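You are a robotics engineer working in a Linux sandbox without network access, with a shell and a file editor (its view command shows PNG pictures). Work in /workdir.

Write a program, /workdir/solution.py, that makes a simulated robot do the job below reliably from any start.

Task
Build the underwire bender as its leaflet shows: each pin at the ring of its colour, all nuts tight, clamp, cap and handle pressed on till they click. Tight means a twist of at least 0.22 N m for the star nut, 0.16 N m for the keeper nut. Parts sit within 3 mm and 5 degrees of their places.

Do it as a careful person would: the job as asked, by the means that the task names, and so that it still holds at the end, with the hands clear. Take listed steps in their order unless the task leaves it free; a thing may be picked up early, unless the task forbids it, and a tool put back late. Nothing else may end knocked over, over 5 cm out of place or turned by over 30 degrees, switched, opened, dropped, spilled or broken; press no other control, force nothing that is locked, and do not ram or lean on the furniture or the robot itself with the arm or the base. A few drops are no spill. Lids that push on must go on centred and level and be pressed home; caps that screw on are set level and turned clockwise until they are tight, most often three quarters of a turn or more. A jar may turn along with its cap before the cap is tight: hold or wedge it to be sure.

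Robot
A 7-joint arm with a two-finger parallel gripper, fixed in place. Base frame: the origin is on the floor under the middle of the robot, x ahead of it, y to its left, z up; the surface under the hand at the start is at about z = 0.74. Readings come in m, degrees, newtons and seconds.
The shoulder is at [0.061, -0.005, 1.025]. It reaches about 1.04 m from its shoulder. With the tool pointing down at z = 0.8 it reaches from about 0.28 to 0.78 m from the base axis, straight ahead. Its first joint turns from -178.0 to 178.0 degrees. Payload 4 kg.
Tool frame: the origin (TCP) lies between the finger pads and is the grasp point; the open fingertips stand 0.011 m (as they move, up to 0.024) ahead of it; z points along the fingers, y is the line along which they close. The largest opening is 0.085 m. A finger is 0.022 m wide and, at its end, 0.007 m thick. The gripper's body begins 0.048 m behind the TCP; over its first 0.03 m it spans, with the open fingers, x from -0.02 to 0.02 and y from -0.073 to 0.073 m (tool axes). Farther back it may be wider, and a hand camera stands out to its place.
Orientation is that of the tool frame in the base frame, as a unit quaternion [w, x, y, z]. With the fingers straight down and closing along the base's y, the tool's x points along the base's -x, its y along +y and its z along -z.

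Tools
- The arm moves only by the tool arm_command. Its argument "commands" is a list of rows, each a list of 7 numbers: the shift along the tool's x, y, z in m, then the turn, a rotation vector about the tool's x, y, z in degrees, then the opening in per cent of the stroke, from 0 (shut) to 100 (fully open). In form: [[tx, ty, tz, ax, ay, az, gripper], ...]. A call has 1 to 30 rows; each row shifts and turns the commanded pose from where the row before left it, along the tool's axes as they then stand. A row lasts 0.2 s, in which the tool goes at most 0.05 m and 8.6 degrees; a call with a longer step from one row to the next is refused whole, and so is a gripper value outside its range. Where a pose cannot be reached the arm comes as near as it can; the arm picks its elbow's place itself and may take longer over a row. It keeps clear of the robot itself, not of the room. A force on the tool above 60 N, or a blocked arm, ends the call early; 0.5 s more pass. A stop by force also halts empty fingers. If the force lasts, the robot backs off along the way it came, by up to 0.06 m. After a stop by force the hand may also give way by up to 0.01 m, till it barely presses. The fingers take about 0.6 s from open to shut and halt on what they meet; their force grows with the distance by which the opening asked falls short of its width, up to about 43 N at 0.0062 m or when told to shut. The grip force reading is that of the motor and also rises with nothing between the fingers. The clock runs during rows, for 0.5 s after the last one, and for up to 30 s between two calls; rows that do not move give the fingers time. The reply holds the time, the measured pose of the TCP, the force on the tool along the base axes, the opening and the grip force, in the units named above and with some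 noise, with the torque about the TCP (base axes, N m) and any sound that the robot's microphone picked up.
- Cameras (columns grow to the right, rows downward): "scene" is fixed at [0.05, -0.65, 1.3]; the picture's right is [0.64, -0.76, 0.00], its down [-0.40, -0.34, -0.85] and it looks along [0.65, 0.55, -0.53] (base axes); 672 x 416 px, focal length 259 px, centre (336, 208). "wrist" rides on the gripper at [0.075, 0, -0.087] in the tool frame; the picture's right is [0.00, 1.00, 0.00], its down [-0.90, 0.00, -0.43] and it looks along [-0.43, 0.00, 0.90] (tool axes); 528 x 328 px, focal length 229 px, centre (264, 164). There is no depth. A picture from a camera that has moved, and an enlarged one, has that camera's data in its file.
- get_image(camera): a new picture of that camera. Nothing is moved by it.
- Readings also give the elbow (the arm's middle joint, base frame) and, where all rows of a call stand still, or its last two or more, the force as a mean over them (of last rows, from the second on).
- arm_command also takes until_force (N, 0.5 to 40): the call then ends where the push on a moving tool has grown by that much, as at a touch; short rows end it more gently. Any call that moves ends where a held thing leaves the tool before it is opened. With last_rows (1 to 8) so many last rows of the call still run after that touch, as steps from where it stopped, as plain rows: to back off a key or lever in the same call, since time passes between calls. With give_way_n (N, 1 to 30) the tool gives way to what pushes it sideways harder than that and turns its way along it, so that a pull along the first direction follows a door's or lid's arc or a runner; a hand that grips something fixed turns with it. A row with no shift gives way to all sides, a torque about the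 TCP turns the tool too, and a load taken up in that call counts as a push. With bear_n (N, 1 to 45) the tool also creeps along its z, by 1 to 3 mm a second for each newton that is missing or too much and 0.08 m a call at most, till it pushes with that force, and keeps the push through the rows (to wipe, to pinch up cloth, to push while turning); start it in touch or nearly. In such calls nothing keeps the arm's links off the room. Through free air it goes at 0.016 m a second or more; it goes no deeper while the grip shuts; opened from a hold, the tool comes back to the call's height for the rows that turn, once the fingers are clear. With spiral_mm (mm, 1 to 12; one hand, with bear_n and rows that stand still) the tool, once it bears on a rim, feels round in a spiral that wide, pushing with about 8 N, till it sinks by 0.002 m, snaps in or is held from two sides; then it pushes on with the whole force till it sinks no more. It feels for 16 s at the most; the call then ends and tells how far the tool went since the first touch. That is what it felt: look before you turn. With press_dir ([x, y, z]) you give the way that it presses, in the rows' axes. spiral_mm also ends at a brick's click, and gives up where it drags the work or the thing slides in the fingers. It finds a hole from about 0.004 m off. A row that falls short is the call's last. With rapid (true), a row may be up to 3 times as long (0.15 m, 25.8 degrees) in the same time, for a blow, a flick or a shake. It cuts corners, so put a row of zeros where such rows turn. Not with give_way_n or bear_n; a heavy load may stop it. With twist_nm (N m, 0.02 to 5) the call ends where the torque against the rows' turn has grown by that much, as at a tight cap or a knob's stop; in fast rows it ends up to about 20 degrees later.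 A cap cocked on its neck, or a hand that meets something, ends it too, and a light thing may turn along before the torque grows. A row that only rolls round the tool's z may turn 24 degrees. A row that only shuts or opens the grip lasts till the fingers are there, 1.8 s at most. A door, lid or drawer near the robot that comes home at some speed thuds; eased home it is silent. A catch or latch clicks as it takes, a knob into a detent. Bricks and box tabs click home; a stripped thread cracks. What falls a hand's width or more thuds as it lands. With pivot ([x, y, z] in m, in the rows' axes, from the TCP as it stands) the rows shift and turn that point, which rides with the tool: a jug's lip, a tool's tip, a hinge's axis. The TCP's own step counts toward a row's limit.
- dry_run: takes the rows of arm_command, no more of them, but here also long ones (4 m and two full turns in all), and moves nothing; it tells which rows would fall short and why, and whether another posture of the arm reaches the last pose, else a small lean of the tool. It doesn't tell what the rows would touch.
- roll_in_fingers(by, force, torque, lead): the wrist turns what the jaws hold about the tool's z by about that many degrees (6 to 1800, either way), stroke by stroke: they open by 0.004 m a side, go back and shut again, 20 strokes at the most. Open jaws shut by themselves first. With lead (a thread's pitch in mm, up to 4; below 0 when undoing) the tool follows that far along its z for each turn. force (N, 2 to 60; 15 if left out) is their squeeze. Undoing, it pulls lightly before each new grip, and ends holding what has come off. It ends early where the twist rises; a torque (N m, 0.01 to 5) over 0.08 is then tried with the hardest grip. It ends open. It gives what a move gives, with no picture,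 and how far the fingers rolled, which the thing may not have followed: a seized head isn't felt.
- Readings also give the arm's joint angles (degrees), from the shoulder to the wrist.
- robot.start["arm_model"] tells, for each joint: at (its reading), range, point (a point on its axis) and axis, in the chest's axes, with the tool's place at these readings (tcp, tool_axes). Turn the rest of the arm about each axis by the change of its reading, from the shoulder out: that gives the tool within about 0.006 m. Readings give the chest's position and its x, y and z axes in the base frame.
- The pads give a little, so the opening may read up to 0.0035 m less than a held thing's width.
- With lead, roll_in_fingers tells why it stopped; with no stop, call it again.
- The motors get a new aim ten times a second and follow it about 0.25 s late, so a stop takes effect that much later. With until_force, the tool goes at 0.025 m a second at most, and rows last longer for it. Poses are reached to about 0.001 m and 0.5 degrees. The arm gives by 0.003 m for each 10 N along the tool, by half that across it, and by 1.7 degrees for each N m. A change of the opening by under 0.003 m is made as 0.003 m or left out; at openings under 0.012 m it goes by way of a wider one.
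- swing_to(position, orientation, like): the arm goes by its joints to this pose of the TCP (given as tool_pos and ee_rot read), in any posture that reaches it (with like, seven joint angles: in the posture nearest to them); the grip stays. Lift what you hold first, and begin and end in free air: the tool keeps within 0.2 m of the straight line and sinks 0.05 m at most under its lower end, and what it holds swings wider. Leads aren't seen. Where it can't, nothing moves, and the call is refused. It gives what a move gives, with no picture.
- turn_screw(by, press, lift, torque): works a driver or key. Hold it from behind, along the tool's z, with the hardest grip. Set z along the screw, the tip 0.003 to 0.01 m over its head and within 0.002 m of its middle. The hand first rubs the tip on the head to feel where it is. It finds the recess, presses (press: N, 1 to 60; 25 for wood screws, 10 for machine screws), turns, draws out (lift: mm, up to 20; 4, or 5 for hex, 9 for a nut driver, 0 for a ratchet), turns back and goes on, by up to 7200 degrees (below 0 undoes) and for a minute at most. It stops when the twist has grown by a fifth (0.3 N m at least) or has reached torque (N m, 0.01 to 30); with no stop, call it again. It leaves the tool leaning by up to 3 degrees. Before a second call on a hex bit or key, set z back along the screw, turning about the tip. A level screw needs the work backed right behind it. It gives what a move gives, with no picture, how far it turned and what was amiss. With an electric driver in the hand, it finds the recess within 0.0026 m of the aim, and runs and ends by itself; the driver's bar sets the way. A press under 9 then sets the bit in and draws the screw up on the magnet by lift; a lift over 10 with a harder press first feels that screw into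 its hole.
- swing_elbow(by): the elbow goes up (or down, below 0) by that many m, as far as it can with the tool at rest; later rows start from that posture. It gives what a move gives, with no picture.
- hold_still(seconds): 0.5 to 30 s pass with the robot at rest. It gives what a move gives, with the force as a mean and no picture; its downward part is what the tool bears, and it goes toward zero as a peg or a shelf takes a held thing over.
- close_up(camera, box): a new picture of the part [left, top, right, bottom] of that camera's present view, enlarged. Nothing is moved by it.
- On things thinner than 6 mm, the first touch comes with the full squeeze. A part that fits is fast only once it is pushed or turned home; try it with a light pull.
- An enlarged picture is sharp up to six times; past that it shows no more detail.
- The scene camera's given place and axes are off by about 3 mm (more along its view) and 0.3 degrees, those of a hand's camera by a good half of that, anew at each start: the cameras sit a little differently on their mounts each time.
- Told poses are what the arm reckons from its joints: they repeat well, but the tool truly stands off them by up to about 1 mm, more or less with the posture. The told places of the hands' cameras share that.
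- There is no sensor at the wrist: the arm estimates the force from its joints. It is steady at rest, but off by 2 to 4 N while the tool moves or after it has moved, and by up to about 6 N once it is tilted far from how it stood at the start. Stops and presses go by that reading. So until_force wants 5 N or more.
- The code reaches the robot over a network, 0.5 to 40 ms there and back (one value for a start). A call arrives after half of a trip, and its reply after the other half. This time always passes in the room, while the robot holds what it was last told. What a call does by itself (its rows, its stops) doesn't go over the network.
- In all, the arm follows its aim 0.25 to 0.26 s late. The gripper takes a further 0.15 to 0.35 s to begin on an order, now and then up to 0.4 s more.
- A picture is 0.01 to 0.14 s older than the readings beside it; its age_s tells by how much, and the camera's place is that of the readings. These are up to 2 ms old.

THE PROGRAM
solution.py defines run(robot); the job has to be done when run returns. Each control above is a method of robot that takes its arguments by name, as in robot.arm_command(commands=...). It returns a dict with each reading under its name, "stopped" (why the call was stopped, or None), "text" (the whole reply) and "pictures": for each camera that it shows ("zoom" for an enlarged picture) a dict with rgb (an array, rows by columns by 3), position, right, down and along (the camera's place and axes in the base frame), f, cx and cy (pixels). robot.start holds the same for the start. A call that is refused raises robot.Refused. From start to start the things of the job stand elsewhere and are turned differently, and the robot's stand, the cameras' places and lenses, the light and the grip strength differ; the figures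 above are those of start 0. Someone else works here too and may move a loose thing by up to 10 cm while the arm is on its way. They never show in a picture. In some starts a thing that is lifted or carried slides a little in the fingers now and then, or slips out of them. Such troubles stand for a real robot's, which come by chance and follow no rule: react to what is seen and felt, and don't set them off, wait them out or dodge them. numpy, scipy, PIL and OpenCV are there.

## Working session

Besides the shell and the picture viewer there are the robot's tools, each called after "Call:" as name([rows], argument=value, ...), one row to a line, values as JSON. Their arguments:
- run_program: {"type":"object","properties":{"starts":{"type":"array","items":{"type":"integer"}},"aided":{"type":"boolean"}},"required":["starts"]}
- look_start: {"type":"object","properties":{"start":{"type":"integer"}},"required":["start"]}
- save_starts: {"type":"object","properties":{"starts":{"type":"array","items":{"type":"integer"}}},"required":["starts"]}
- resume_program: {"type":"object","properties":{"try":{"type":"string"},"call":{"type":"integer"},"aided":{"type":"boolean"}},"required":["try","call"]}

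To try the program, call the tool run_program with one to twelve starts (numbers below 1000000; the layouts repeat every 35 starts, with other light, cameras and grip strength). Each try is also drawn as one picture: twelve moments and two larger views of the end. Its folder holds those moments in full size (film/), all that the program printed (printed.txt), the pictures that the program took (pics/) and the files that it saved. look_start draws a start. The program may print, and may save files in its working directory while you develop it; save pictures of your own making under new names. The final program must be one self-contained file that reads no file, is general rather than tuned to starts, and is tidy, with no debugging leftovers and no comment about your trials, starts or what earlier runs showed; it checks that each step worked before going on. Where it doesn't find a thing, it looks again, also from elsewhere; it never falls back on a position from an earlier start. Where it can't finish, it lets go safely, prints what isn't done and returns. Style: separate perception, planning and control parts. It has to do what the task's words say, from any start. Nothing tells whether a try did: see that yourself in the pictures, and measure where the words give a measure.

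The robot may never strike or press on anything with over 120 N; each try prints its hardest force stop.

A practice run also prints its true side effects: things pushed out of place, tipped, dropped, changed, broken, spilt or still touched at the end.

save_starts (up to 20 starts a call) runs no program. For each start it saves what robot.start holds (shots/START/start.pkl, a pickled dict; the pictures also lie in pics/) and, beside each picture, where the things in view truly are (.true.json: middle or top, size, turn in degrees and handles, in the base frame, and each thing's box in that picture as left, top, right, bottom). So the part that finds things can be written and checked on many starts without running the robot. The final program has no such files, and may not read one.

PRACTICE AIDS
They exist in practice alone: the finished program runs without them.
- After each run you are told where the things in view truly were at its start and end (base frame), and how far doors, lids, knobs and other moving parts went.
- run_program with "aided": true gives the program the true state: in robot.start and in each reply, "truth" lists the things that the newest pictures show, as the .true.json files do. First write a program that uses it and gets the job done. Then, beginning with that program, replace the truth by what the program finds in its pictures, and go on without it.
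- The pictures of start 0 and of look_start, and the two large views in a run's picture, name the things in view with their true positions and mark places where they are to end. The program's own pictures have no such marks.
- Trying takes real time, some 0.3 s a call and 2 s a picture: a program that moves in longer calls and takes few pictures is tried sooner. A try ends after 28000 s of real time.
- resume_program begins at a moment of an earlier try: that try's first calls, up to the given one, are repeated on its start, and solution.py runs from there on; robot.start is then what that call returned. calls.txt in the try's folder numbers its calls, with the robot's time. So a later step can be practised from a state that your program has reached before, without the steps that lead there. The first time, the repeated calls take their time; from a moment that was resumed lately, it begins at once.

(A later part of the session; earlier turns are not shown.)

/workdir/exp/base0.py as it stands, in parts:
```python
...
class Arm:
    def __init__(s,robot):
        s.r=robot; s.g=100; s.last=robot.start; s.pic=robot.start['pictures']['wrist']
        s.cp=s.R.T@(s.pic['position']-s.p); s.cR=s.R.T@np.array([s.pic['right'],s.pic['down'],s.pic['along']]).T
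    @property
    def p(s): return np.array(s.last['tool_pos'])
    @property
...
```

View /workdir/v/a.png

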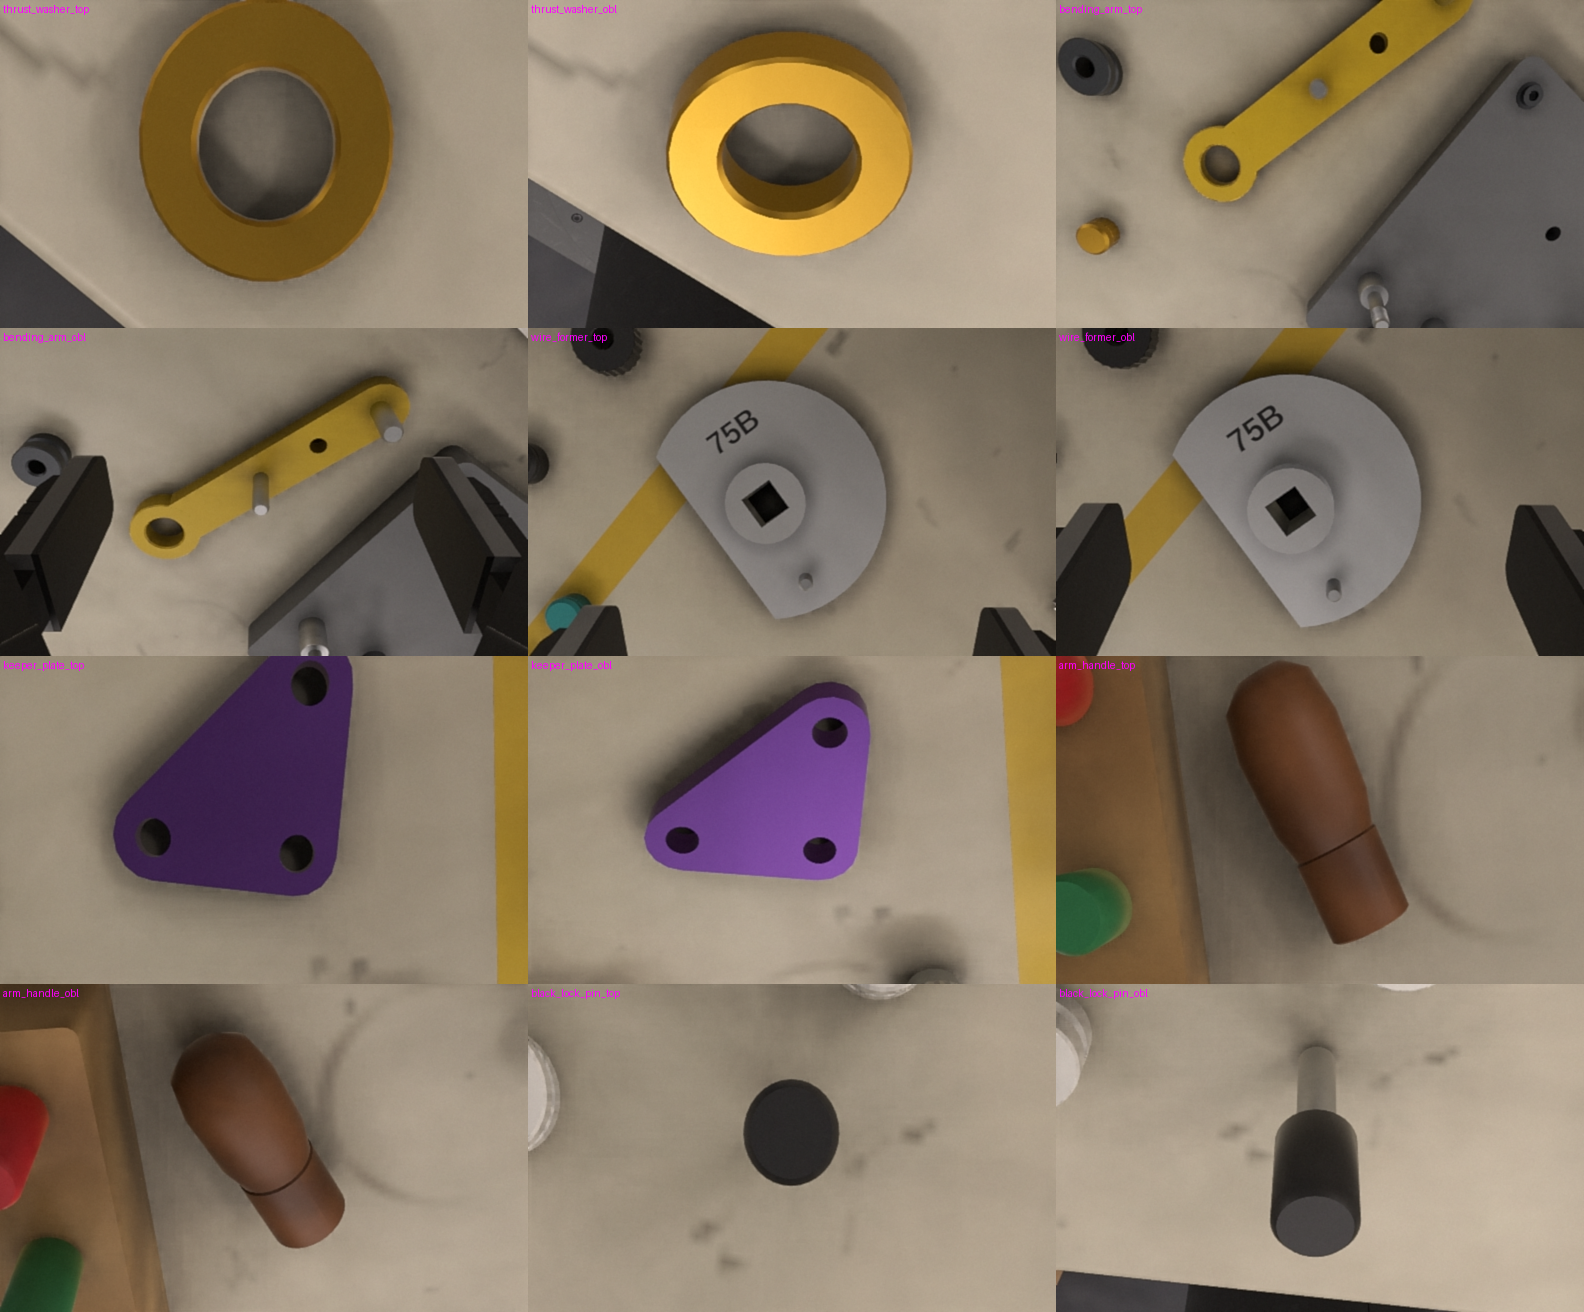

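View /workdir/v/b.png

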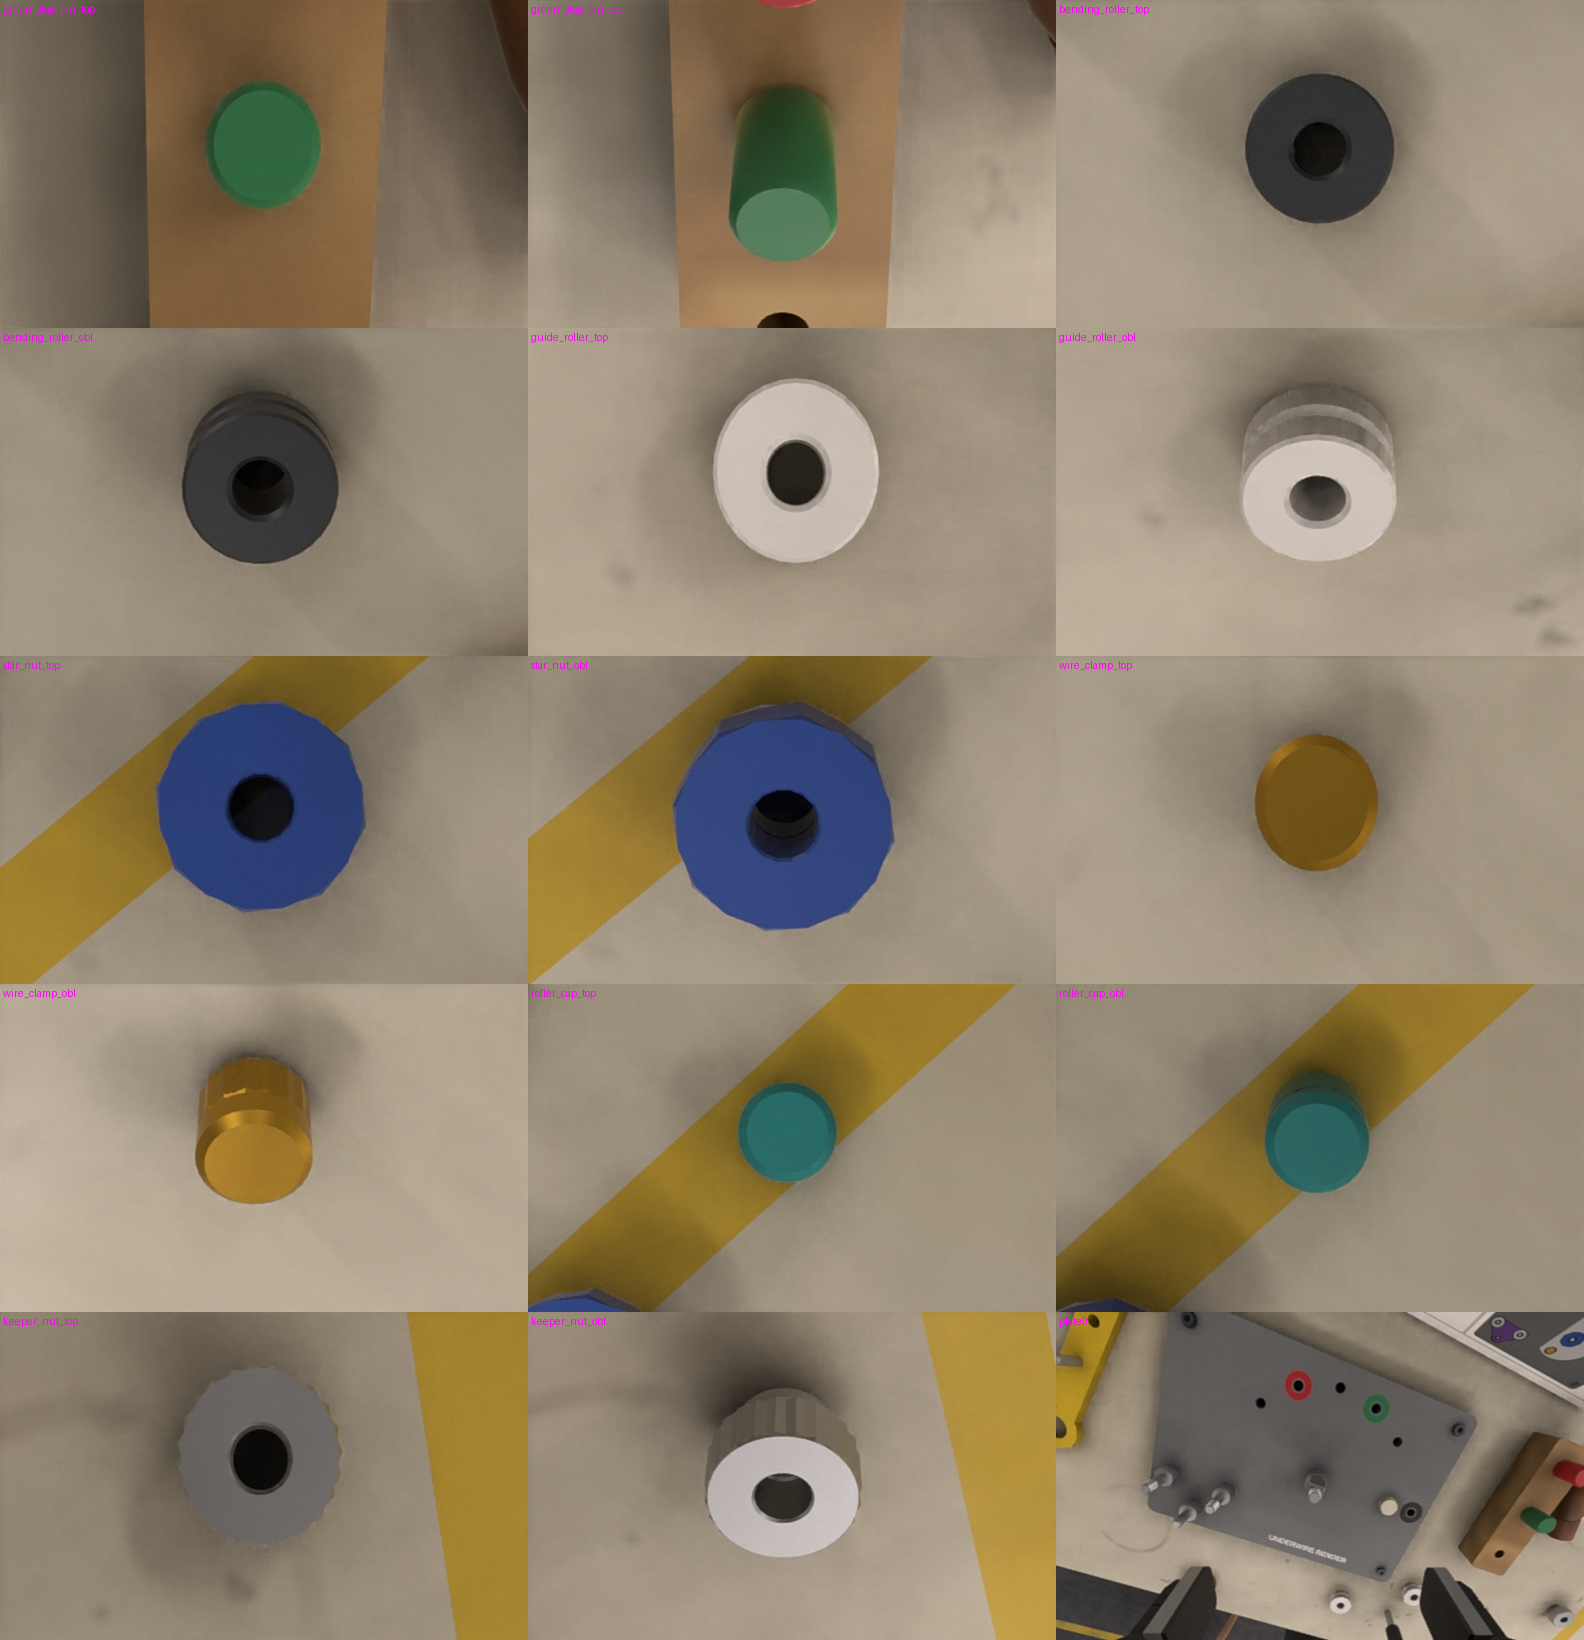

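```bash
cd /workdir; cat > src/a_head.py <<'EOF'
"""Builds the underwire bender from its kit, in the order of its leaflet.

Sections: geometry, models of the kit, perception, planning, control, the job.
Lengths are in metres (the kit's drawings in millimetres), angles in degrees.
"""
import itertools
from dataclasses import dataclass, field

import cv2
import numpy as np
from scipy import ndimage
from scipy.spatial.transform import Rotation

MM = 1e-3
UP = np.array([0.0, 0.0, 1.0])


class Trouble(Exception):
    """A step did not work; it may be tried again."""


# ======================================================================== geometry

def turn(axis, degrees):
    """Rotation matrix about a unit axis, given as a vector or as 'x', 'y' or 'z'."""
    if isinstance(axis, str):
        axis = np.eye(3)["xyz".index(axis)]
    return cv2.Rodrigues(np.radians(degrees) * np.asarray(axis, float))[0]


def frame(position=(0.0, 0.0, 0.0), rotation=None):
    pose = np.eye(4)
    pose[:3, 3] = position
    if rotation is not None:
        pose[:3, :3] = rotation
    return pose


def flat(x, y, z, yaw=0.0):
    return frame((x, y, z), turn("z", yaw))


def inverse(pose):
    return frame(-pose[:3, :3].T @ pose[:3, 3], pose[:3, :3].T)


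def carry(pose, points):
    return np.asarray(points) @ pose[:3, :3].T + pose[:3, 3]


def shifted(pose, shift):
    return frame(pose[:3, 3] + shift, pose[:3, :3])


def nudged(pose, step, pivot):
    """The pose shifted by step[:3] and turned by the vector step[3:] (radians) about a point."""
    rotation = cv2.Rodrigues(np.asarray(step[3:], float))[0]
    return frame(pivot + rotation @ (pose[:3, 3] - pivot) + step[:3], rotation @ pose[:3, :3])


def yaw_of(pose):
    return np.degrees(np.arctan2(pose[1, 0], pose[0, 0]))


def lean_of(pose):
    return np.degrees(np.arccos(np.clip(pose[2, 2], -1.0, 1.0)))


def wrapped(degrees):
    return (degrees + 180.0) % 360.0 - 180.0


def unit(vectors):
    return vectors / (np.linalg.norm(vectors, axis=-1, keepdims=True) + 1e-12)


def gap_between(a, b):
    """Distance and angle between two poses."""
    angle = Rotation.from_matrix(a[:3, :3].T @ b[:3, :3]).magnitude()
    return np.linalg.norm(a[:3, 3] - b[:3, 3]), np.degrees(angle)


def arc(x, y, radius, start=0.0, end=360.0, count=48):
    angles = np.radians(np.linspace(start, end, count + 1))
    return np.stack([x + radius * np.cos(angles), y + radius * np.sin(angles)], 1)


def rounded_hull(centres, radius):
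    points = np.vstack([arc(x, y, radius) for x, y in centres]).astype(np.float32)
    hull = cv2.convexHull(points)[:, 0].astype(float)
    return np.vstack([hull, hull[:1]])


def along(line, z, step):
    """Evenly spaced points and tangents on a level polyline."""
    lengths = np.linalg.norm(np.diff(line, axis=0), axis=1)
    run = np.concatenate([[0.0], np.cumsum(lengths)])
    count = max(int(run[-1] / step), 12)
    at = (np.arange(count) + 0.5) * run[-1] / count
    piece = np.searchsorted(run, at) - 1
    tangents = unit(np.diff(line, axis=0))[piece]
    points = line[piece] + tangents * (at - run[piece])[:, None]
    return np.column_stack([points, np.full(count, z)]), np.column_stack([tangents, np.zeros(count)])


class Turned:
    """A solid of revolution about an upright axis; profiles are (radius, height) in mm, bottom up."""

    def __init__(self, outer, bore=None, at=(0.0, 0.0), rims=None):
        self.outer = np.array(outer, float) * MM
        self.bore = None if bore is None else np.array(bore, float) * MM
        self.at = np.array(at, float) * MM
        self.rims = np.array(list(outer) + list(bore or []) if rims is None else rims, float) * MM
        reach = self.outer[:, 0].max()
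        self.box = np.array([[*(self.at - reach), self.outer[0, 1]], [*(self.at + reach), self.outer[-1, 1]]])

    def contains(self, points, skin):
        radius = np.hypot(points[..., 0] - self.at[0], points[..., 1] - self.at[1])
        z = points[..., 2]
        inside = (z > self.outer[0, 1] + skin) & (z < self.outer[-1, 1] - skin)
        inside &= radius < np.interp(z, self.outer[:, 1], self.outer[:, 0]) - skin
        if self.bore is not None:
            inside &= radius > np.interp(z, self.bore[:, 1], self.bore[:, 0], left=-1.0, right=-1.0) + skin
        return inside

    def edges(self, eye, step):
        found = [along(arc(*self.at, radius), z, step) for radius, z in self.rims]
        toward = eye[:2] - self.at
        bearing = np.arctan2(toward[1], toward[0])
        for (r0, z0), (r1, z1) in zip(self.outer[:-1], self.outer[1:]):
            if z1 - z0 < 2.0 * MM:
                continue
            slope = (r1 - r0) / (z1 - z0)
            cosine = (r0 + slope * (eye[2] - z0)) / (np.linalg.norm(toward) + 1e-9)
            if abs(cosine) > 0.95:
                continue
            count = max(int((z1 - z0) / step), 1)
            z = z0 + (np.arange(count) + 0.5) / count * (z1 - z0)
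            for side in (-1.0, 1.0):
                angle = bearing + side * np.arccos(cosine)
                out = np.array([np.cos(angle), np.sin(angle)])
                points = np.column_stack([self.at + np.outer(r0 + slope * (z - z0), out), z])
                found.append((points, np.tile(unit(np.append(slope * out, 1.0)), (count, 1))))
        return found


class Slab:
    """A flat solid: a closed outline with holes (closed lines) between two heights, in mm."""
    GRAIN = 0.1 * MM

    def __init__(self, outline, low, high, holes=(), marks=()):
        self.lines = [np.array(line, float) * MM for line in (outline, *holes)]
        self.marks = [np.array(line, float) * MM for line in marks]
        self.low, self.high = low * MM, high * MM
        self.box = np.array([[*self.lines[0].min(0), self.low], [*self.lines[0].max(0), self.high]])
        self.corner = self.box[0, :2] - 2 * self.GRAIN
        size = np.ceil((self.box[1, :2] - self.corner) / self.GRAIN).astype(int) + 3
        mask = np.zeros(size[::-1], np.uint8)
        for index, line in enumerate(self.lines):
            cv2.fillPoly(mask, [np.round((line - self.corner) / self.GRAIN).astype(np.int32)], int(index == 0))
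        self.depth = (cv2.distanceTransform(mask, cv2.DIST_L2, 3) - 1.0) * self.GRAIN

    def contains(self, points, skin):
        cell = np.round((points[..., :2] - self.corner) / self.GRAIN).astype(int)
        depth = self.depth[np.clip(cell[..., 1], 0, self.depth.shape[0] - 1),
                           np.clip(cell[..., 0], 0, self.depth.shape[1] - 1)]
        return (depth > skin) & (points[..., 2] > self.low + skin) & (points[..., 2] < self.high - skin)

    def edges(self, eye, step):
        found = [along(line, z, step) for line in self.lines for z in (self.low, self.high)]
        return found + [along(line, self.high, step) for line in self.marks]


class Shape:
    """A rigid thing made of solids, in its own frame (z up, origin under its axis)."""

    def __init__(self, *solids):
        self.solids = solids
        corners = np.vstack([solid.box for solid in solids])
        self.box = np.array([corners.min(0), corners.max(0)])
        self.middle = self.box.mean(0)
        self.size = self.box[1] - self.box[0]

    def blocks(self, points, eye, skin=0.12 * MM):
        """Which of the points this shape hides from the eye."""
        hidden = np.zeros(len(points), bool)
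        rays = eye - points
        rays = np.where(np.abs(rays) < 1e-9, 1e-9, rays)
        for solid in self.solids:
            ends = (solid.box[:, None] - points) / rays
            near, far = np.maximum(ends.min(0).max(1), 0.0), np.minimum(ends.max(0).min(1), 1.0)
            crossing = np.flatnonzero((near < far) & ~hidden)
            if len(crossing):
                share = near[crossing, None] + np.outer((far - near)[crossing], np.linspace(0.0, 1.0, 40) ** 1.5)
                probes = points[crossing, None] + share[..., None] * rays[crossing, None]
                hidden[crossing] = solid.contains(probes, skin).any(1)
        return hidden

    def edges(self, eye, step):
        """Points and tangents of the edges and outlines that show from the eye."""
        found = [piece for solid in self.solids for piece in solid.edges(eye, step)]
        points, tangents = np.vstack([p for p, _ in found]), np.vstack([t for _, t in found])
        shown = ~self.blocks(points, eye)
        return points[shown], tangents[shown]

EOF
cat > src/c_vision.py <<'EOF'

# ======================================================================== perception

class View:
    """A picture with the pose of its camera (x right, y down, z along the view)."""

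    def __init__(self, picture, correction=np.eye(4)):
        axes = np.column_stack([picture["right"], picture["down"], picture["along"]])
        self.told = frame(picture["position"], Rotation.from_matrix(axes).as_matrix())
        self.pose = self.told @ correction
        self.f, self.centre = picture["f"], np.array([picture["cx"], picture["cy"]]) - 0.5
        self.rgb = np.asarray(picture["rgb"], np.float32)
        self.size = np.array(self.rgb.shape[1::-1])
        self.tone = cv2.GaussianBlur(np.sqrt(self.rgb + 8.0), (0, 0), 0.8)
        self.screens = []
        self._grain = {}

    @property
    def eye(self):
        return self.pose[:3, 3]

    def project(self, points, pose=None):
        local = carry(inverse(self.pose if pose is None else pose), points)
        return self.centre + self.f * local[..., :2] / np.maximum(local[..., 2:], 1e-3)

    def rays(self, pixels):
        pixels = np.asarray(pixels, float)
        local = np.concatenate([(pixels - self.centre) / self.f, np.ones_like(pixels[..., :1])], -1)
        return local @ self.pose[:3, :3].T

    def on_level(self, pixels, z):
        rays = self.rays(pixels)
        return self.eye + rays * ((z - self.eye[2]) / rays[..., 2:])

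    def pixel_size(self, point):
        return max((point - self.eye) @ self.pose[:3, 2], 0.02) / self.f

    def shows(self, points, border=3.0):
        """Which points lie in the picture and are not behind a known screen such as a finger."""
        pixels = self.project(points)
        shown = ((pixels > border) & (pixels < self.size - 1 - border)).all(-1)
        for shape, pose in self.screens:
            back = inverse(pose)
            shown[shown] = ~shape.blocks(carry(back, points[shown]), carry(back, self.eye))
        return shown

    def grain(self, blur):
        """Edge direction at each pixel as (cos, sin) of twice its angle, scaled by its clearness."""
        if blur not in self._grain:
            gx = cv2.Sobel(self.tone, cv2.CV_32F, 1, 0, scale=0.125)
            gy = cv2.Sobel(self.tone, cv2.CV_32F, 0, 1, scale=0.125)
            xx, yy, xy = (gx * gx).sum(2), (gy * gy).sum(2), (gx * gy).sum(2)
            floor = max(4.0 * float(np.median(xx + yy)), 0.02)
            field_ = np.dstack([xx - yy, 2.0 * xy]) / (xx + yy + floor)[..., None]
            self._grain[blur] = cv2.GaussianBlur(field_, (0, 0), blur) if blur else field_
        return self._grain[blur]


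def sample(image, pixels):
    """Interpolated values of an image at an array of pixel positions."""
    pixels = np.asarray(pixels, np.float32)
    count, width = pixels.size // 2, 1024
    grid = np.zeros((-(-count // width) * width, 2), np.float32)
    grid[:count] = pixels.reshape(-1, 2)
    values = cv2.remap(image, grid.reshape(-1, width, 2), None, cv2.INTER_LINEAR, borderMode=cv2.BORDER_REPLICATE)
    return values.reshape(len(grid), -1)[:count].reshape(pixels.shape[:-1] + image.shape[2:])


def visible_edges(view, shape, pose, spacing=4.0):
    """Edge points and tangents of a shape, in its own frame, that a view shows."""
    step = spacing * view.pixel_size(carry(pose, shape.middle))
    points, tangents = shape.edges(carry(inverse(pose), view.eye), step)
    shown = view.shows(carry(pose, points))
    return points[shown], tangents[shown]


def image_normals(view, points, tangents):
    pixels = view.project(points)
    ahead = unit(view.project(points + 0.1 * MM * tangents) - pixels)
    return pixels, np.stack([-ahead[..., 1], ahead[..., 0]], -1)


def edge_peaks(view, pixels, normals, reach):
    """Offsets (px) and strengths (0 to 1) of the picture's edges along each normal."""
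    offsets = np.arange(-np.ceil(reach) - 2.0, np.ceil(reach) + 2.5)
    sideways = np.stack([normals[:, 1], -normals[:, 0]], 1)
    line = pixels[:, None] + offsets[None, :, None] * normals[:, None]
    tone = sum(sample(view.tone, line + side * sideways[:, None]) for side in (-1.5, 0.0, 1.5)) / 3.0
    slope = np.linalg.norm(tone[:, 2:] - tone[:, :-2], axis=2) / 2.0
    before, here, after = slope[:, :-2], slope[:, 1:-1], slope[:, 2:]
    peak = (here >= before) & (here > after)
    fine = np.where(peak, 0.5 * (before - after) / np.minimum(before - 2.0 * here + after, -1e-6), 0.0)
    return offsets[2:-2] + fine, peak * here ** 2 / (here ** 2 + 0.15 ** 2)


def pull_of_edges(offsets, strengths, moved, width):
    """For each sample: how far the nearby edges pull it, and how much that counts."""
    apart = offsets - moved[:, None]
    weights = strengths * np.exp(-0.5 * (apart / width) ** 2)
    total = weights.sum(1)
    return (weights * apart).sum(1) / (total + 1e-9), total / (total + 0.25)


def settle(matches, spread, offset, widths):
    """Linear fit of sample motions to edges. matches: (jacobian, offsets, strengths) per view."""
    step = np.zeros(len(spread))
    for width in widths:
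        system, side = np.diag(1.0 / spread ** 2), -(offset + step) / spread ** 2
        for jacobian, offsets, strengths in matches:
            pull, weight = pull_of_edges(offsets, strengths, jacobian @ step, width)
            weighted = jacobian.T * (weight / max(width, 1.0) ** 2 / 4.0)
            system, side = system + weighted @ jacobian, side + weighted @ pull
        step = step + np.linalg.solve(system, side)
    return step


def motion_jacobian(view, points, normals, pivot):
    """Motion of each point along its image normal for a shift and a turn about the pivot."""
    local = carry(inverse(view.pose), points)
    slope = np.column_stack([normals, -(normals * local[:, :2]).sum(1) / local[:, 2]]) * (view.f / local[:, 2:])
    slope = slope @ view.pose[:3, :3].T
    return np.hstack([slope, np.cross(points - pivot, slope)])


def edge_support(views, shape, pose):
    """Share of the shape's edges that the pictures confirm."""
    support = []
    for view in views:
        points, tangents = visible_edges(view, shape, pose)
        if len(points):
            pixels, normals = image_normals(view, carry(pose, points), tangents @ pose[:3, :3].T)
            offsets, strengths = edge_peaks(view, pixels, normals, 3.0)
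            support.append((strengths * np.exp(-0.5 * (offsets / 1.2) ** 2)).max(1))
    return float(np.concatenate(support).mean()) if support else 0.0


def align(views, shape, pose, freedom, reach=6.0, pivot=None):
    """Moves a pose until the shape's edges lie on those of the pictures.

    freedom: rows of (shift, turn vector), each as long as that motion is uncertain.
    """
    freedom = np.asarray(freedom, float)
    moved = np.zeros(len(freedom))
    for width in (reach, max(reach / 2.5, 1.5), 1.2):
        centre = carry(pose, shape.middle) if pivot is None else pivot
        matches = []
        for view in views:
            points, tangents = visible_edges(view, shape, pose)
            if len(points) > 5:
                points = carry(pose, points)
                pixels, normals = image_normals(view, points, tangents @ pose[:3, :3].T)
                jacobian = motion_jacobian(view, points, normals, centre) @ freedom.T
                matches.append((jacobian, *edge_peaks(view, pixels, normals, 2.5 * width + 1.0)))
        step = settle(matches, np.ones(len(freedom)), moved, np.geomspace(width, max(width / 2.0, 0.8), 8))
        pose, moved = nudged(pose, step @ freedom, centre), moved + step
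    return pose


def freedoms(shifts=(), turns=()):
    """Rows for align: shift vectors in m and turn vectors in degrees."""
    return [[*s, 0.0, 0.0, 0.0] for s in shifts] + [[0.0, 0.0, 0.0, *np.radians(t)] for t in turns]

EOF
cat > dev.py <<'EOF'
import glob, json, pickle, sys, time
from PIL import Image
def _load():
    return '\n'.join(open(f).read() for f in sorted(glob.glob('/workdir/src/[a-z]_*.py')))
exec(compile(_load(),'src','exec'),globals())
def pic(path):
    if path.endswith('.png'): path=path[:-4]
    d=json.load(open(path+'.json')); d['rgb']=np.array(Image.open(path+'.png').convert('RGB')); return d
def toolpose(d):
    q=d['ee_rot']; return frame(d['tool_pos'],Rotation.from_quat([*q[1:],q[0]]).as_matrix())
def draw(view,items,scale=1,crop=None):
    im=cv2.resize(view.rgb.astype(np.uint8),None,fx=scale,fy=scale,interpolation=cv2.INTER_CUBIC)
    for k,(shape,pose) in enumerate(items):
        p,t=visible_edges(view,shape,pose,5.0/scale)
        for u in view.project(carry(pose,p)):
            x,y=np.round((u+0.5)*scale-0.5).astype(int)
            im[max(y,0):y+1,max(x,0):x+1]=[(0,255,0),(255,0,255),(0,255,255)][k%3]
    return im
def sheet(ims,out,cols=3):
    h=max(i.shape[0] for i in ims); w=max(i.shape[1] for i in ims)
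    W=np.zeros((h*((len(ims)+cols-1)//cols),w*cols,3),np.uint8)
    for k,i in enumerate(ims): W[(k//cols)*h:(k//cols)*h+i.shape[0],(k%cols)*w:(k%cols)*w+i.shape[1]]=i
    Image.fromarray(W).save(out)
def ortho(view,pose,z,x0,x1,y0,y1,s,grid=10):
    xs=np.arange(x0,x1,1/s); ys=np.arange(y1,y0,-1/s)
    X,Y=np.meshgrid(xs,ys)
    P=carry(pose,np.dstack([X,Y,np.full_like(X,z)])*MM)
    im=sample(view.rgb,view.project(P)).clip(0,255).astype(np.uint8).copy()
    if grid:
        for x in range(int(np.ceil(x0/grid))*grid,int(x1),grid):
            c=int(round((x-x0)*s)); im[::4,c]=(0,255,255); cv2.putText(im,str(x),(c+1,10),0,0.35,(255,255,0))
        for y in range(int(np.ceil(y0/grid+1e-6))*grid,int(y1),grid):
            c=int(round((y1-y)*s)); im[c,::4]=(0,255,255); cv2.putText(im,str(y),(1,c-1),0,0.35,(255,255,0))
    return im
EOF
cat > exp/m1.py <<'EOF'
import sys; sys.path.insert(0,'/workdir')
from dev import *
V=[View(pic(f'runs/007_start0/plate{k}')) for k in range(10)]
# red / green ring triangulation
def blob(v,c):
    r,g,b=np.moveaxis(v.rgb,2,0)
    m=(r>1.8*g)&(r>1.8*b)&(r>80) if c=='r' else (g>1.3*r)&(g>1.15*b)&(g>50)
    lab,n=ndimage.label(m)
    out=[]
    for i in range(1,n+1):
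        mm=ndimage.binary_fill_holes(lab==i)
        if mm.sum()>60 and mm.sum()>1.1*(lab==i).sum(): out.append(np.array(ndimage.center_of_mass(mm))[::-1])
    return out
for c in 'rg':
    A=np.zeros((3,3));b=np.zeros(3)
    for v in V:
        for u in blob(v,c):
            p=v.on_level(u,0.752)
            if abs(p[0]-0.64)>0.03 or abs(p[1]-0.19)>0.06: continue
            d=unit(v.rays(u)); M=np.eye(3)-np.outer(d,d); A+=M; b+=M@v.eye
            print(c,np.round(p*1e3,1),end=' ')
    print('\n',np.linalg.solve(A,b))
Image.fromarray(ortho(V[0],flat(0.575,0.19,0.752,-90),0,-130,130,-100,100,5)).save('v/a.png')
EOF
python3 exp/m1.py
```

```text
r [637.9 231.4 752. ] r [637.5 230.9 752. ] r [638.2 230.9 752. ] r [637.2 230.9 752. ] r [637.9 231.6 752. ] r [638.5 231.6 752. ] r [639.2 230.8 752. ] r [636.3 231.7 752. ] r [638. 232. 752.] r [638.4 230.4 752. ] 
 [0.63758196 0.2308809  0.75438187]
g [643.3 164.9 752. ] g [642.9 164.3 752. ] g [643.6 164.4 752. ] g [642.7 164.6 752. ] g [643.4 165.2 752. ] g [643.8 165.1 752. ] g [644.6 164.2 752. ] g [641.7 165.2 752. ] g [643.3 165.4 752. ] g [644.  163.9 752. ] 
 [0.64294201 0.1649822  0.75437989]
```

View /workdir/v/a.png

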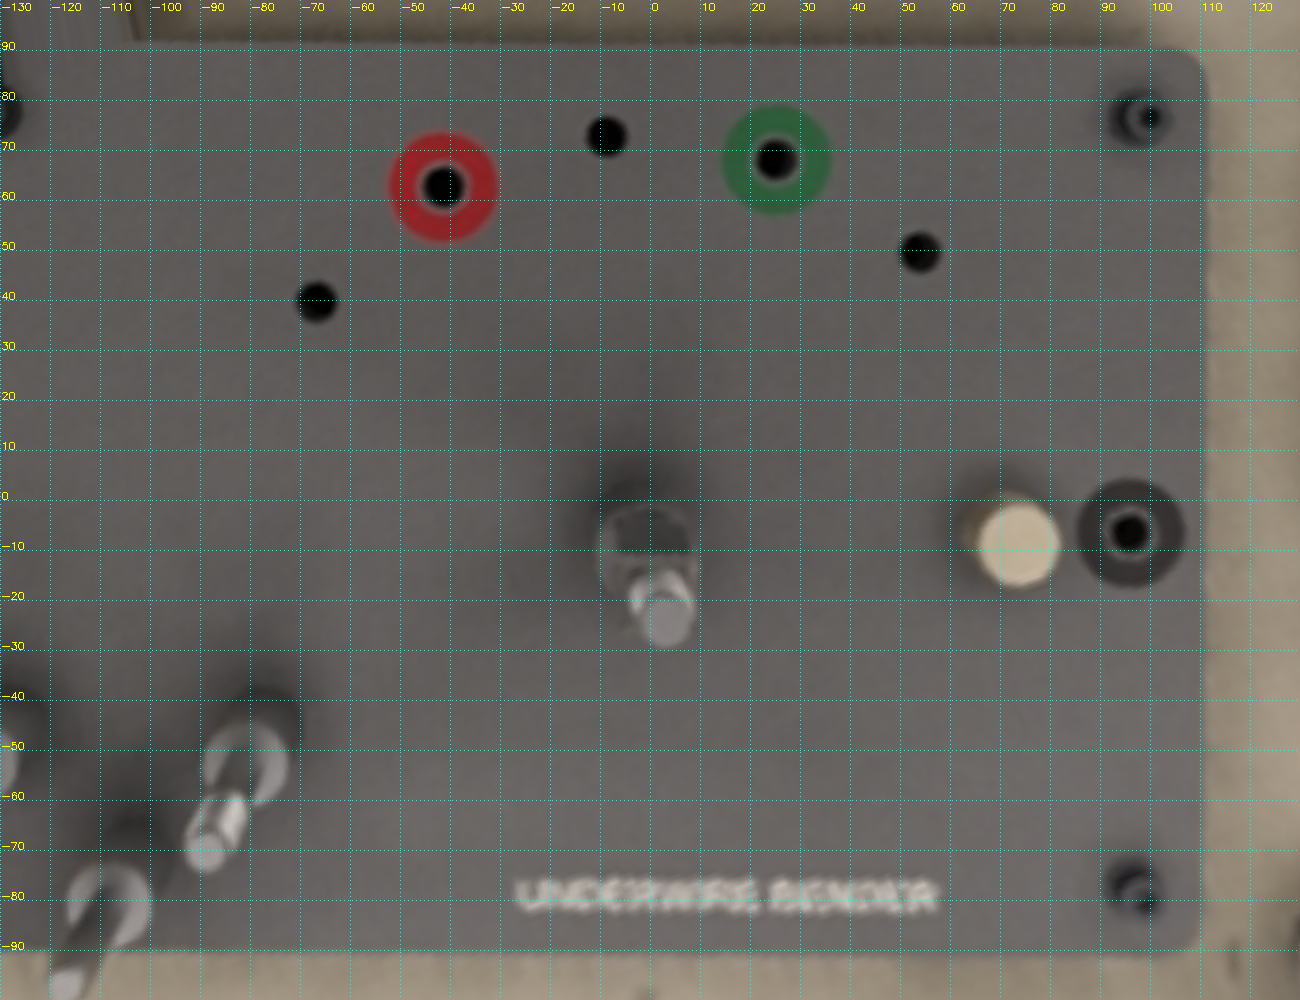

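```bash
cd /workdir; python3 - <<'EOF'
s=open('src/a_head.py').read()
s=s.replace('''        self.corner = self.box[0, :2] - 2 * self.GRAIN
        size =''','''        self.corner = self.box[0, :2] - 2 * self.GRAIN

    @cached_property
    def depth(self):
        size =''').replace("self.depth = (cv2.distanceTransform","return (cv2.distanceTransform").replace("from dataclasses import dataclass, field\n","from dataclasses import dataclass, field\nfrom functools import cached_property\n")
open('src/a_head.py','w').write(s)
EOF
cat >> dev.py <<'EOF'
def raw_edges(shape,eye,step):
    found=[p for s in shape.solids for p in s.edges(eye,step)]
    return np.vstack([p for p,_ in found]),np.vstack([t for _,t in found])
def parfit(groups,build,P,sig,poses,psig=(1e-3,1e-3,1e-3,5e-3,5e-3,5e-3),widths=(6,4,3,2,1.5,1.2,1.2),common=(3e-3,3e-3,3e-3,0,0,0.03)):
    """groups: lists of views that share a pose; P params (mm); sig dict of free ones"""
    names=list(sig); P=dict(P); poses=list(poses); n=len(names); G=len(groups)
    spread=np.array([sig[k] for k in names]+list(psig)*G+[max(c,1e-9) for c in common]); moved=np.zeros(len(spread))
    for w in widths:
        shape=build(P); alts=[build({**P,k:P[k]+1e-4}) for k in names]; M=[]
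        for g,views in enumerate(groups):
            pose=poses[g]
            for v in views:
                eye=carry(inverse(pose),v.eye); step=3.01*v.pixel_size(carry(pose,shape.middle))
                p,t=raw_edges(shape,eye,step); ok=~shape.blocks(p,eye)&v.shows(carry(pose,p))
                if ok.sum()<5: continue
                W=carry(pose,p[ok]); px,nr=image_normals(v,W,t[ok]@pose[:3,:3].T)
                Jm=motion_jacobian(v,W,nr,pose[:3,3]); J=np.zeros((ok.sum(),len(spread)))
                J[:,n+6*g:n+6*g+6]=Jm; J[:,-6:]=Jm
                for i,a in enumerate(alts):
                    q,_=raw_edges(a,eye,step)
                    if q.shape==p.shape: J[:,i]=(((q-p)[ok]@pose[:3,:3].T)*Jm[:,:3]).sum(1)/1e-4
                M.append((J,*edge_peaks(v,px,nr,2.5*w+1)))
        st=settle(M,spread,moved,np.geomspace(w,max(w/1.5,0.8),5)); moved+=st
        for i,k in enumerate(names): P[k]+=st[i]
        poses=[nudged(poses[g],st[n+6*g:n+6*g+6]+st[-6:],poses[g][:3,3]) for g in range(G)]
    print({k:round(float(P[k]),2) for k in names})
    return P,poses
EOF
cat > exp/m2.py <<'EOF'
import sys; sys.path.insert(0,'/workdir')
from dev import *
G=[[View(pic(f'runs/007_start0/plate{k}'))] for k in range(10)]
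fs=sorted(glob.glob('runs/006_start0/pics/*zoom.png'))
G.append([View(pic(f)) for f in fs[8:14]]); G.append([View(pic(f)) for f in fs[14:]])
def build(P):
    g=lambda k:P[k]
    pos=[(g('R')*np.cos(np.radians(g(f'a{i}'))),g('R')*np.sin(np.radians(g(f'a{i}')))) for i in range(5)]+[(g('bx'),0)]
    marks=[arc(*pos[i],g('ring')) for i in (1,3,5)]+[arc(*pos[i],g('ringi')) for i in (1,3,5)]+[arc(*p,g('hole')) for p in pos]
    r=g('cr')
    out=np.vstack([arc(g('x1')-r,g('y1')-r,r,0,90,6),arc(g('x0')+r,g('y1')-r,r,90,180,6),arc(g('x0')+r,g('y0')+r,r,180,270,6),arc(g('x1')-r,g('y0')+r,r,270,360,6)])
    return Shape(Slab(np.vstack([out,out[:1]]),-g('t'),0,marks=marks),Turned([(g('pr'),0),(g('pr'),g('ph'))],at=(g('px'),0)))
P=dict(R=78,a0=45,a1=70,a2=95,a3=120,a4=145,bx=96,ring=11,ringi=5.5,hole=4.2,cr=8,x0=-130,x1=112,y0=-84,y1=96,t=14,pr=8,ph=8,px=72)
sig={k:2 for k in P}; sig['a2']=1; sig['R']=0.01
P,poses=parfit(G,build,P,sig,[flat(0.5695,0.1915,0.754,-90.5)]*len(G),widths=(12,8,6,4,3,2,1.5,1.2,1.2))
for p in poses: print(np.round(p[:3,3]*1e3,2),round(yaw_of(p),2),round(lean_of(p),2))
pickle.dump((P,poses),open('exp/plate0.pkl','wb'))
s=build(P)
sheet([draw(G[k][0],[(s,poses[k])]) for k in (0,2,6,7)]+[draw(v,[(s,poses[11])]) for v in G[11]],'v/a.png',4)
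EOF
python3 exp/m2.py
```

```text
{'R': 78.0, 'a0': 45.08, 'a1': 70.07, 'a2': 95.09, 'a3': 119.94, 'a4': 144.86, 'bx': 97.1, 'ring': 3.63, 'ringi': 3.62, 'hole': 3.68, 'cr': 8.3, 'x0': -141.6, 'x1': 111.72, 'y0': -83.68, 'y1': 96.13, 't': 15.92, 'pr': 7.61, 'ph': 8.22, 'px': 71.95}
[569.88 192.62 755.8 ] -90.33 0.17
[568.86 192.47 755.17] -90.35 0.02
[568.87 192.33 755.39] -90.24 0.18
[569.26 192.28 755.27] -90.34 0.12
[569.82 191.89 755.26] -90.26 0.12
[569.54 191.68 755.46] -90.34 0.12
[569.56 191.73 756.53] -90.39 0.26
[569.46 192.46 754.78] -90.27 0.1
[569.07 192.31 755.55] -90.37 0.08
[569.42 191.85 755.87] -90.32 0.17
[568.05 190.8  754.03] -90.3 0.41
[568.78 191.88 755.3 ] -90.13 0.53
```

View /workdir/v/a.png

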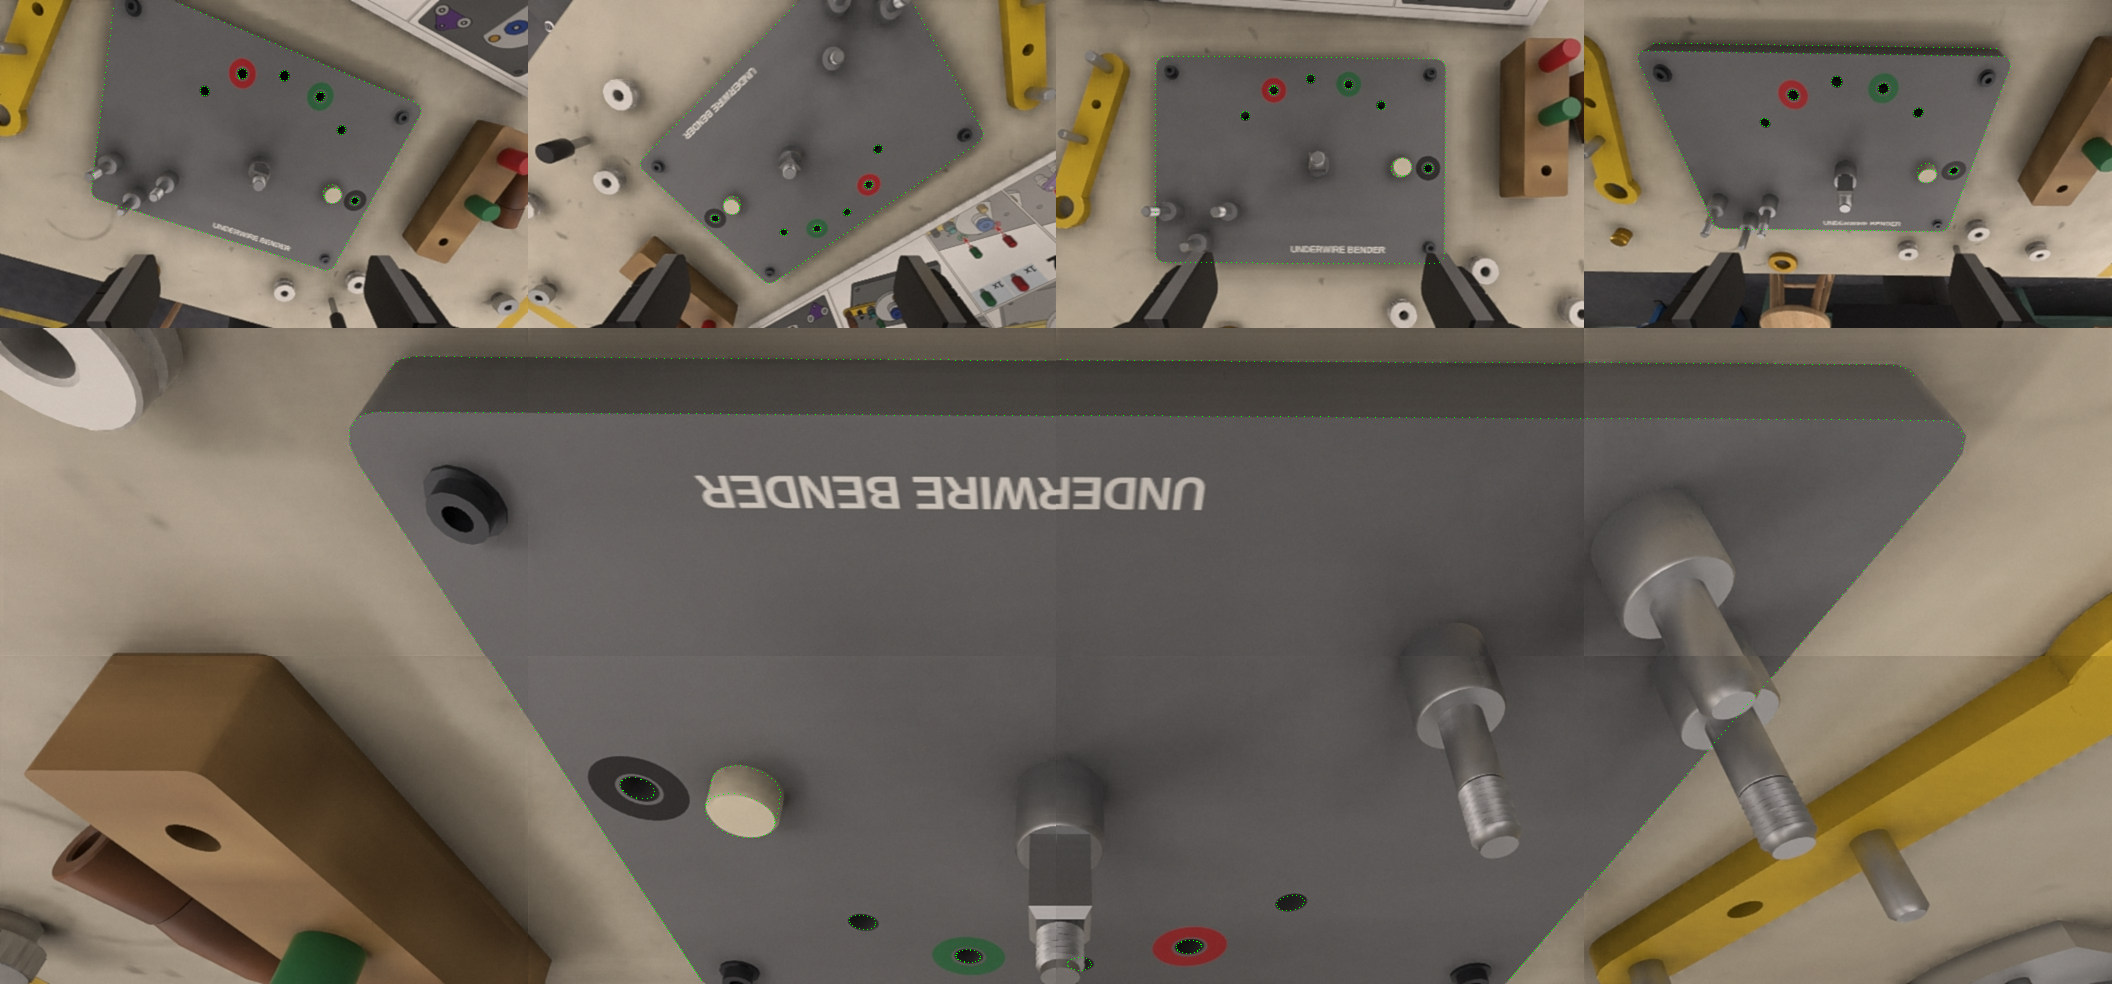

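```bash
cd /workdir; cat > exp/m3.py <<'EOF'
import sys; sys.path.insert(0,'/workdir')
from dev import *
G=[[View(pic(f'runs/007_start0/plate{k}'))] for k in range(10)]
fs=sorted(glob.glob('runs/006_start0/pics/*zoom.png'))
G.append([View(pic(f)) for f in fs[8:14]]); G.append([View(pic(f)) for f in fs[14:]])
P,poses=pickle.load(open('exp/plate0.pkl','rb'))
def tri(obs):
    A=np.zeros((3,3));b=np.zeros(3)
    for v,pose,u in obs:
        e=carry(inverse(pose),v.eye); d=unit(pose[:3,:3].T@v.rays(u)); M=np.eye(3)-np.outer(d,d); A+=M; b+=M@e
    return np.round(np.linalg.solve(A,b)*1e3,1)
def side(x,y):
    x,y=x,y-328; return (G[11][int(y//328)*4+int(x//528)],poses[11],np.array([x%528,y%328]))
def top(x,y):
    x,y=1055-x,983-y; return (G[10][int(y//328)*2+int(x//528)],poses[10],np.array([x%528,y%328]))
print(tri([side(1735,705),top(104,265)]),tri([side(1680,590),top(150,271)]))
print(tri([side(1460,716),top(246,175)]),tri([side(1728,710),top(53,170)]))
def onz(o,x,y):
    v,pose,u=o; e=carry(inverse(pose),v.eye)*1e3; d=pose[:3,:3].T@v.rays(u); k=(y-e[1])/d[1]; return np.round(e+k*d,1)
for q in [(1060,972),(1060,925),(1060,907),(1060,834),(1060,845)]: print(onz(side(*q),0,0),onz(side(*q),0,-6),onz(side(*q),0,-9))
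for q in [(1499,846),(1794,848),(1482,777)]: print(onz(side(*q),0,-38),onz(side(*q),0,-42))
EOF
python3 exp/m3.py
```

```text
[-99.7 -64.8  40.9] [-100.1  -64.8   14.7]
[-74.  -39.3  16.7] [-126.6  -37.6   13. ]
[-0.5  0.  48.9] [-0.4 -6.  52.4] [-0.4 -9.  54.2]
[-0.5  0.  37.4] [-0.4 -6.  41.3] [-0.4 -9.  43.3]
[-0.5  0.  32.8] [-0.4 -6.  36.9] [-0.4 -9.  39. ]
[-0.5  0.  13. ] [-0.4 -6.  17.9] [-0.4 -9.  20.3]
[-0.5  0.  16.1] [-0.4 -6.  20.9] [-0.4 -9.  23.3]
[-74.8 -38.   46. ] [-72.3 -42.   49.2]
[-125.   -38.    46.1] [-120.9  -42.    49.3]
[-75.5 -38.   30.5] [-73.  -42.   34.2]
```

```bash
cd /workdir; cat >> exp/m3.py <<'EOF'
print('---')
def build(P):
    g=lambda k:P[k]
    pos=[(78*np.cos(np.radians(45+25*i)),78*np.sin(np.radians(45+25*i))) for i in range(5)]+[(g('bx'),0)]
    marks=[arc(*pos[i],g('ring')) for i in (1,3,5)]+[arc(*pos[i],g('ringi')) for i in (1,3,5)]+[arc(*p,g('hole')) for p in pos]
    r=g('cr')
    out=np.vstack([arc(g('x1')-r,g('y1')-r,r,0,90,6),arc(g('x0')+r,g('y1')-r,r,90,180,6),arc(g('x0')+r,g('y0')+r,r,180,270,6),arc(g('x1')-r,g('y0')+r,r,270,360,6)])
    S=[Slab(np.vstack([out,out[:1]]),-g('t'),0,marks=marks),Turned([(g('pr'),0),(g('pr'),g('ph'))],at=(g('px'),0))]
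    for i in range(3):
        h=g('sh') if i<2 else g('sh2')
        S.append(Turned([(g('sr'),0),(g('sr'),g('s1')),(g('tr'),g('s1')),(g('tr'),h-g('ch')),(g('tt'),h)],at=(g(f'sx{i}'),g(f'sy{i}')),rims=[(g('sr'),0),(g('sr'),g('s1')),(g('tt'),h)]))
    S.append(Turned([(g('cr0'),0),(g('cr0'),g('c1'))]))
    q=g('sq'); S.append(Slab([(q,q),(-q,q),(-q,-q),(q,-q),(q,q)],g('c1'),g('c2')))
    S.append(Turned([(g('ct'),g('c2')),(g('ct'),g('c3')-g('ch')),(g('ctt'),g('c3'))],rims=[(g('ctt'),g('c3'))]))
    return Shape(*S)
P.update(ring=11,ringi=4.8,sr=7.5,s1=15,tr=4,tt=3,ch=1.5,sh=46,sh2=41,sx0=-75,sy0=-38,sx1=-125,sy1=-38,sx2=-100,sy2=-65,cr0=8.7,c1=17.5,sq=6,c2=36.5,ct=4.6,ctt=3.7,c3=49)
sig={k:1 for k in P if k[0] not in 'aR'}
P,poses=parfit(G,build,P,sig,poses,widths=(3,2,2,1.5,1.2,1.2))
pickle.dump((P,poses),open('exp/plate1.pkl','wb'))
s=build(P)
sheet([draw(v,[(s,poses[11])]) for v in G[11][5:]],'v/a.png',3)
EOF
python3 exp/m3.py | tail -1
```

```text
{'bx': 96.97, 'ring': 10.79, 'ringi': 3.79, 'hole': 3.8, 'cr': 8.17, 'x0': -141.79, 'x1': 111.88, 'y0': -83.88, 'y1': 96.11, 't': 15.92, 'pr': 7.59, 'ph': 7.87, 'px': 72.38, 'sr': 7.9, 's1': 16.69, 'tr': 3.91, 'tt': 3.01, 'ch': 1.5, 'sh': 46.94, 'sh2': 40.77, 'sx0': -73.87, 'sy0': -38.91, 'sx1': -123.89, 'sy1': -38.89, 'sx2': -98.8, 'sy2': -64.95, 'cr0': 9.6, 'c1': 18.1, 'sq': 6.51, 'c2': 36.63, 'ct': 4.99, 'ctt': 4.07, 'c3': 49.99}
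```

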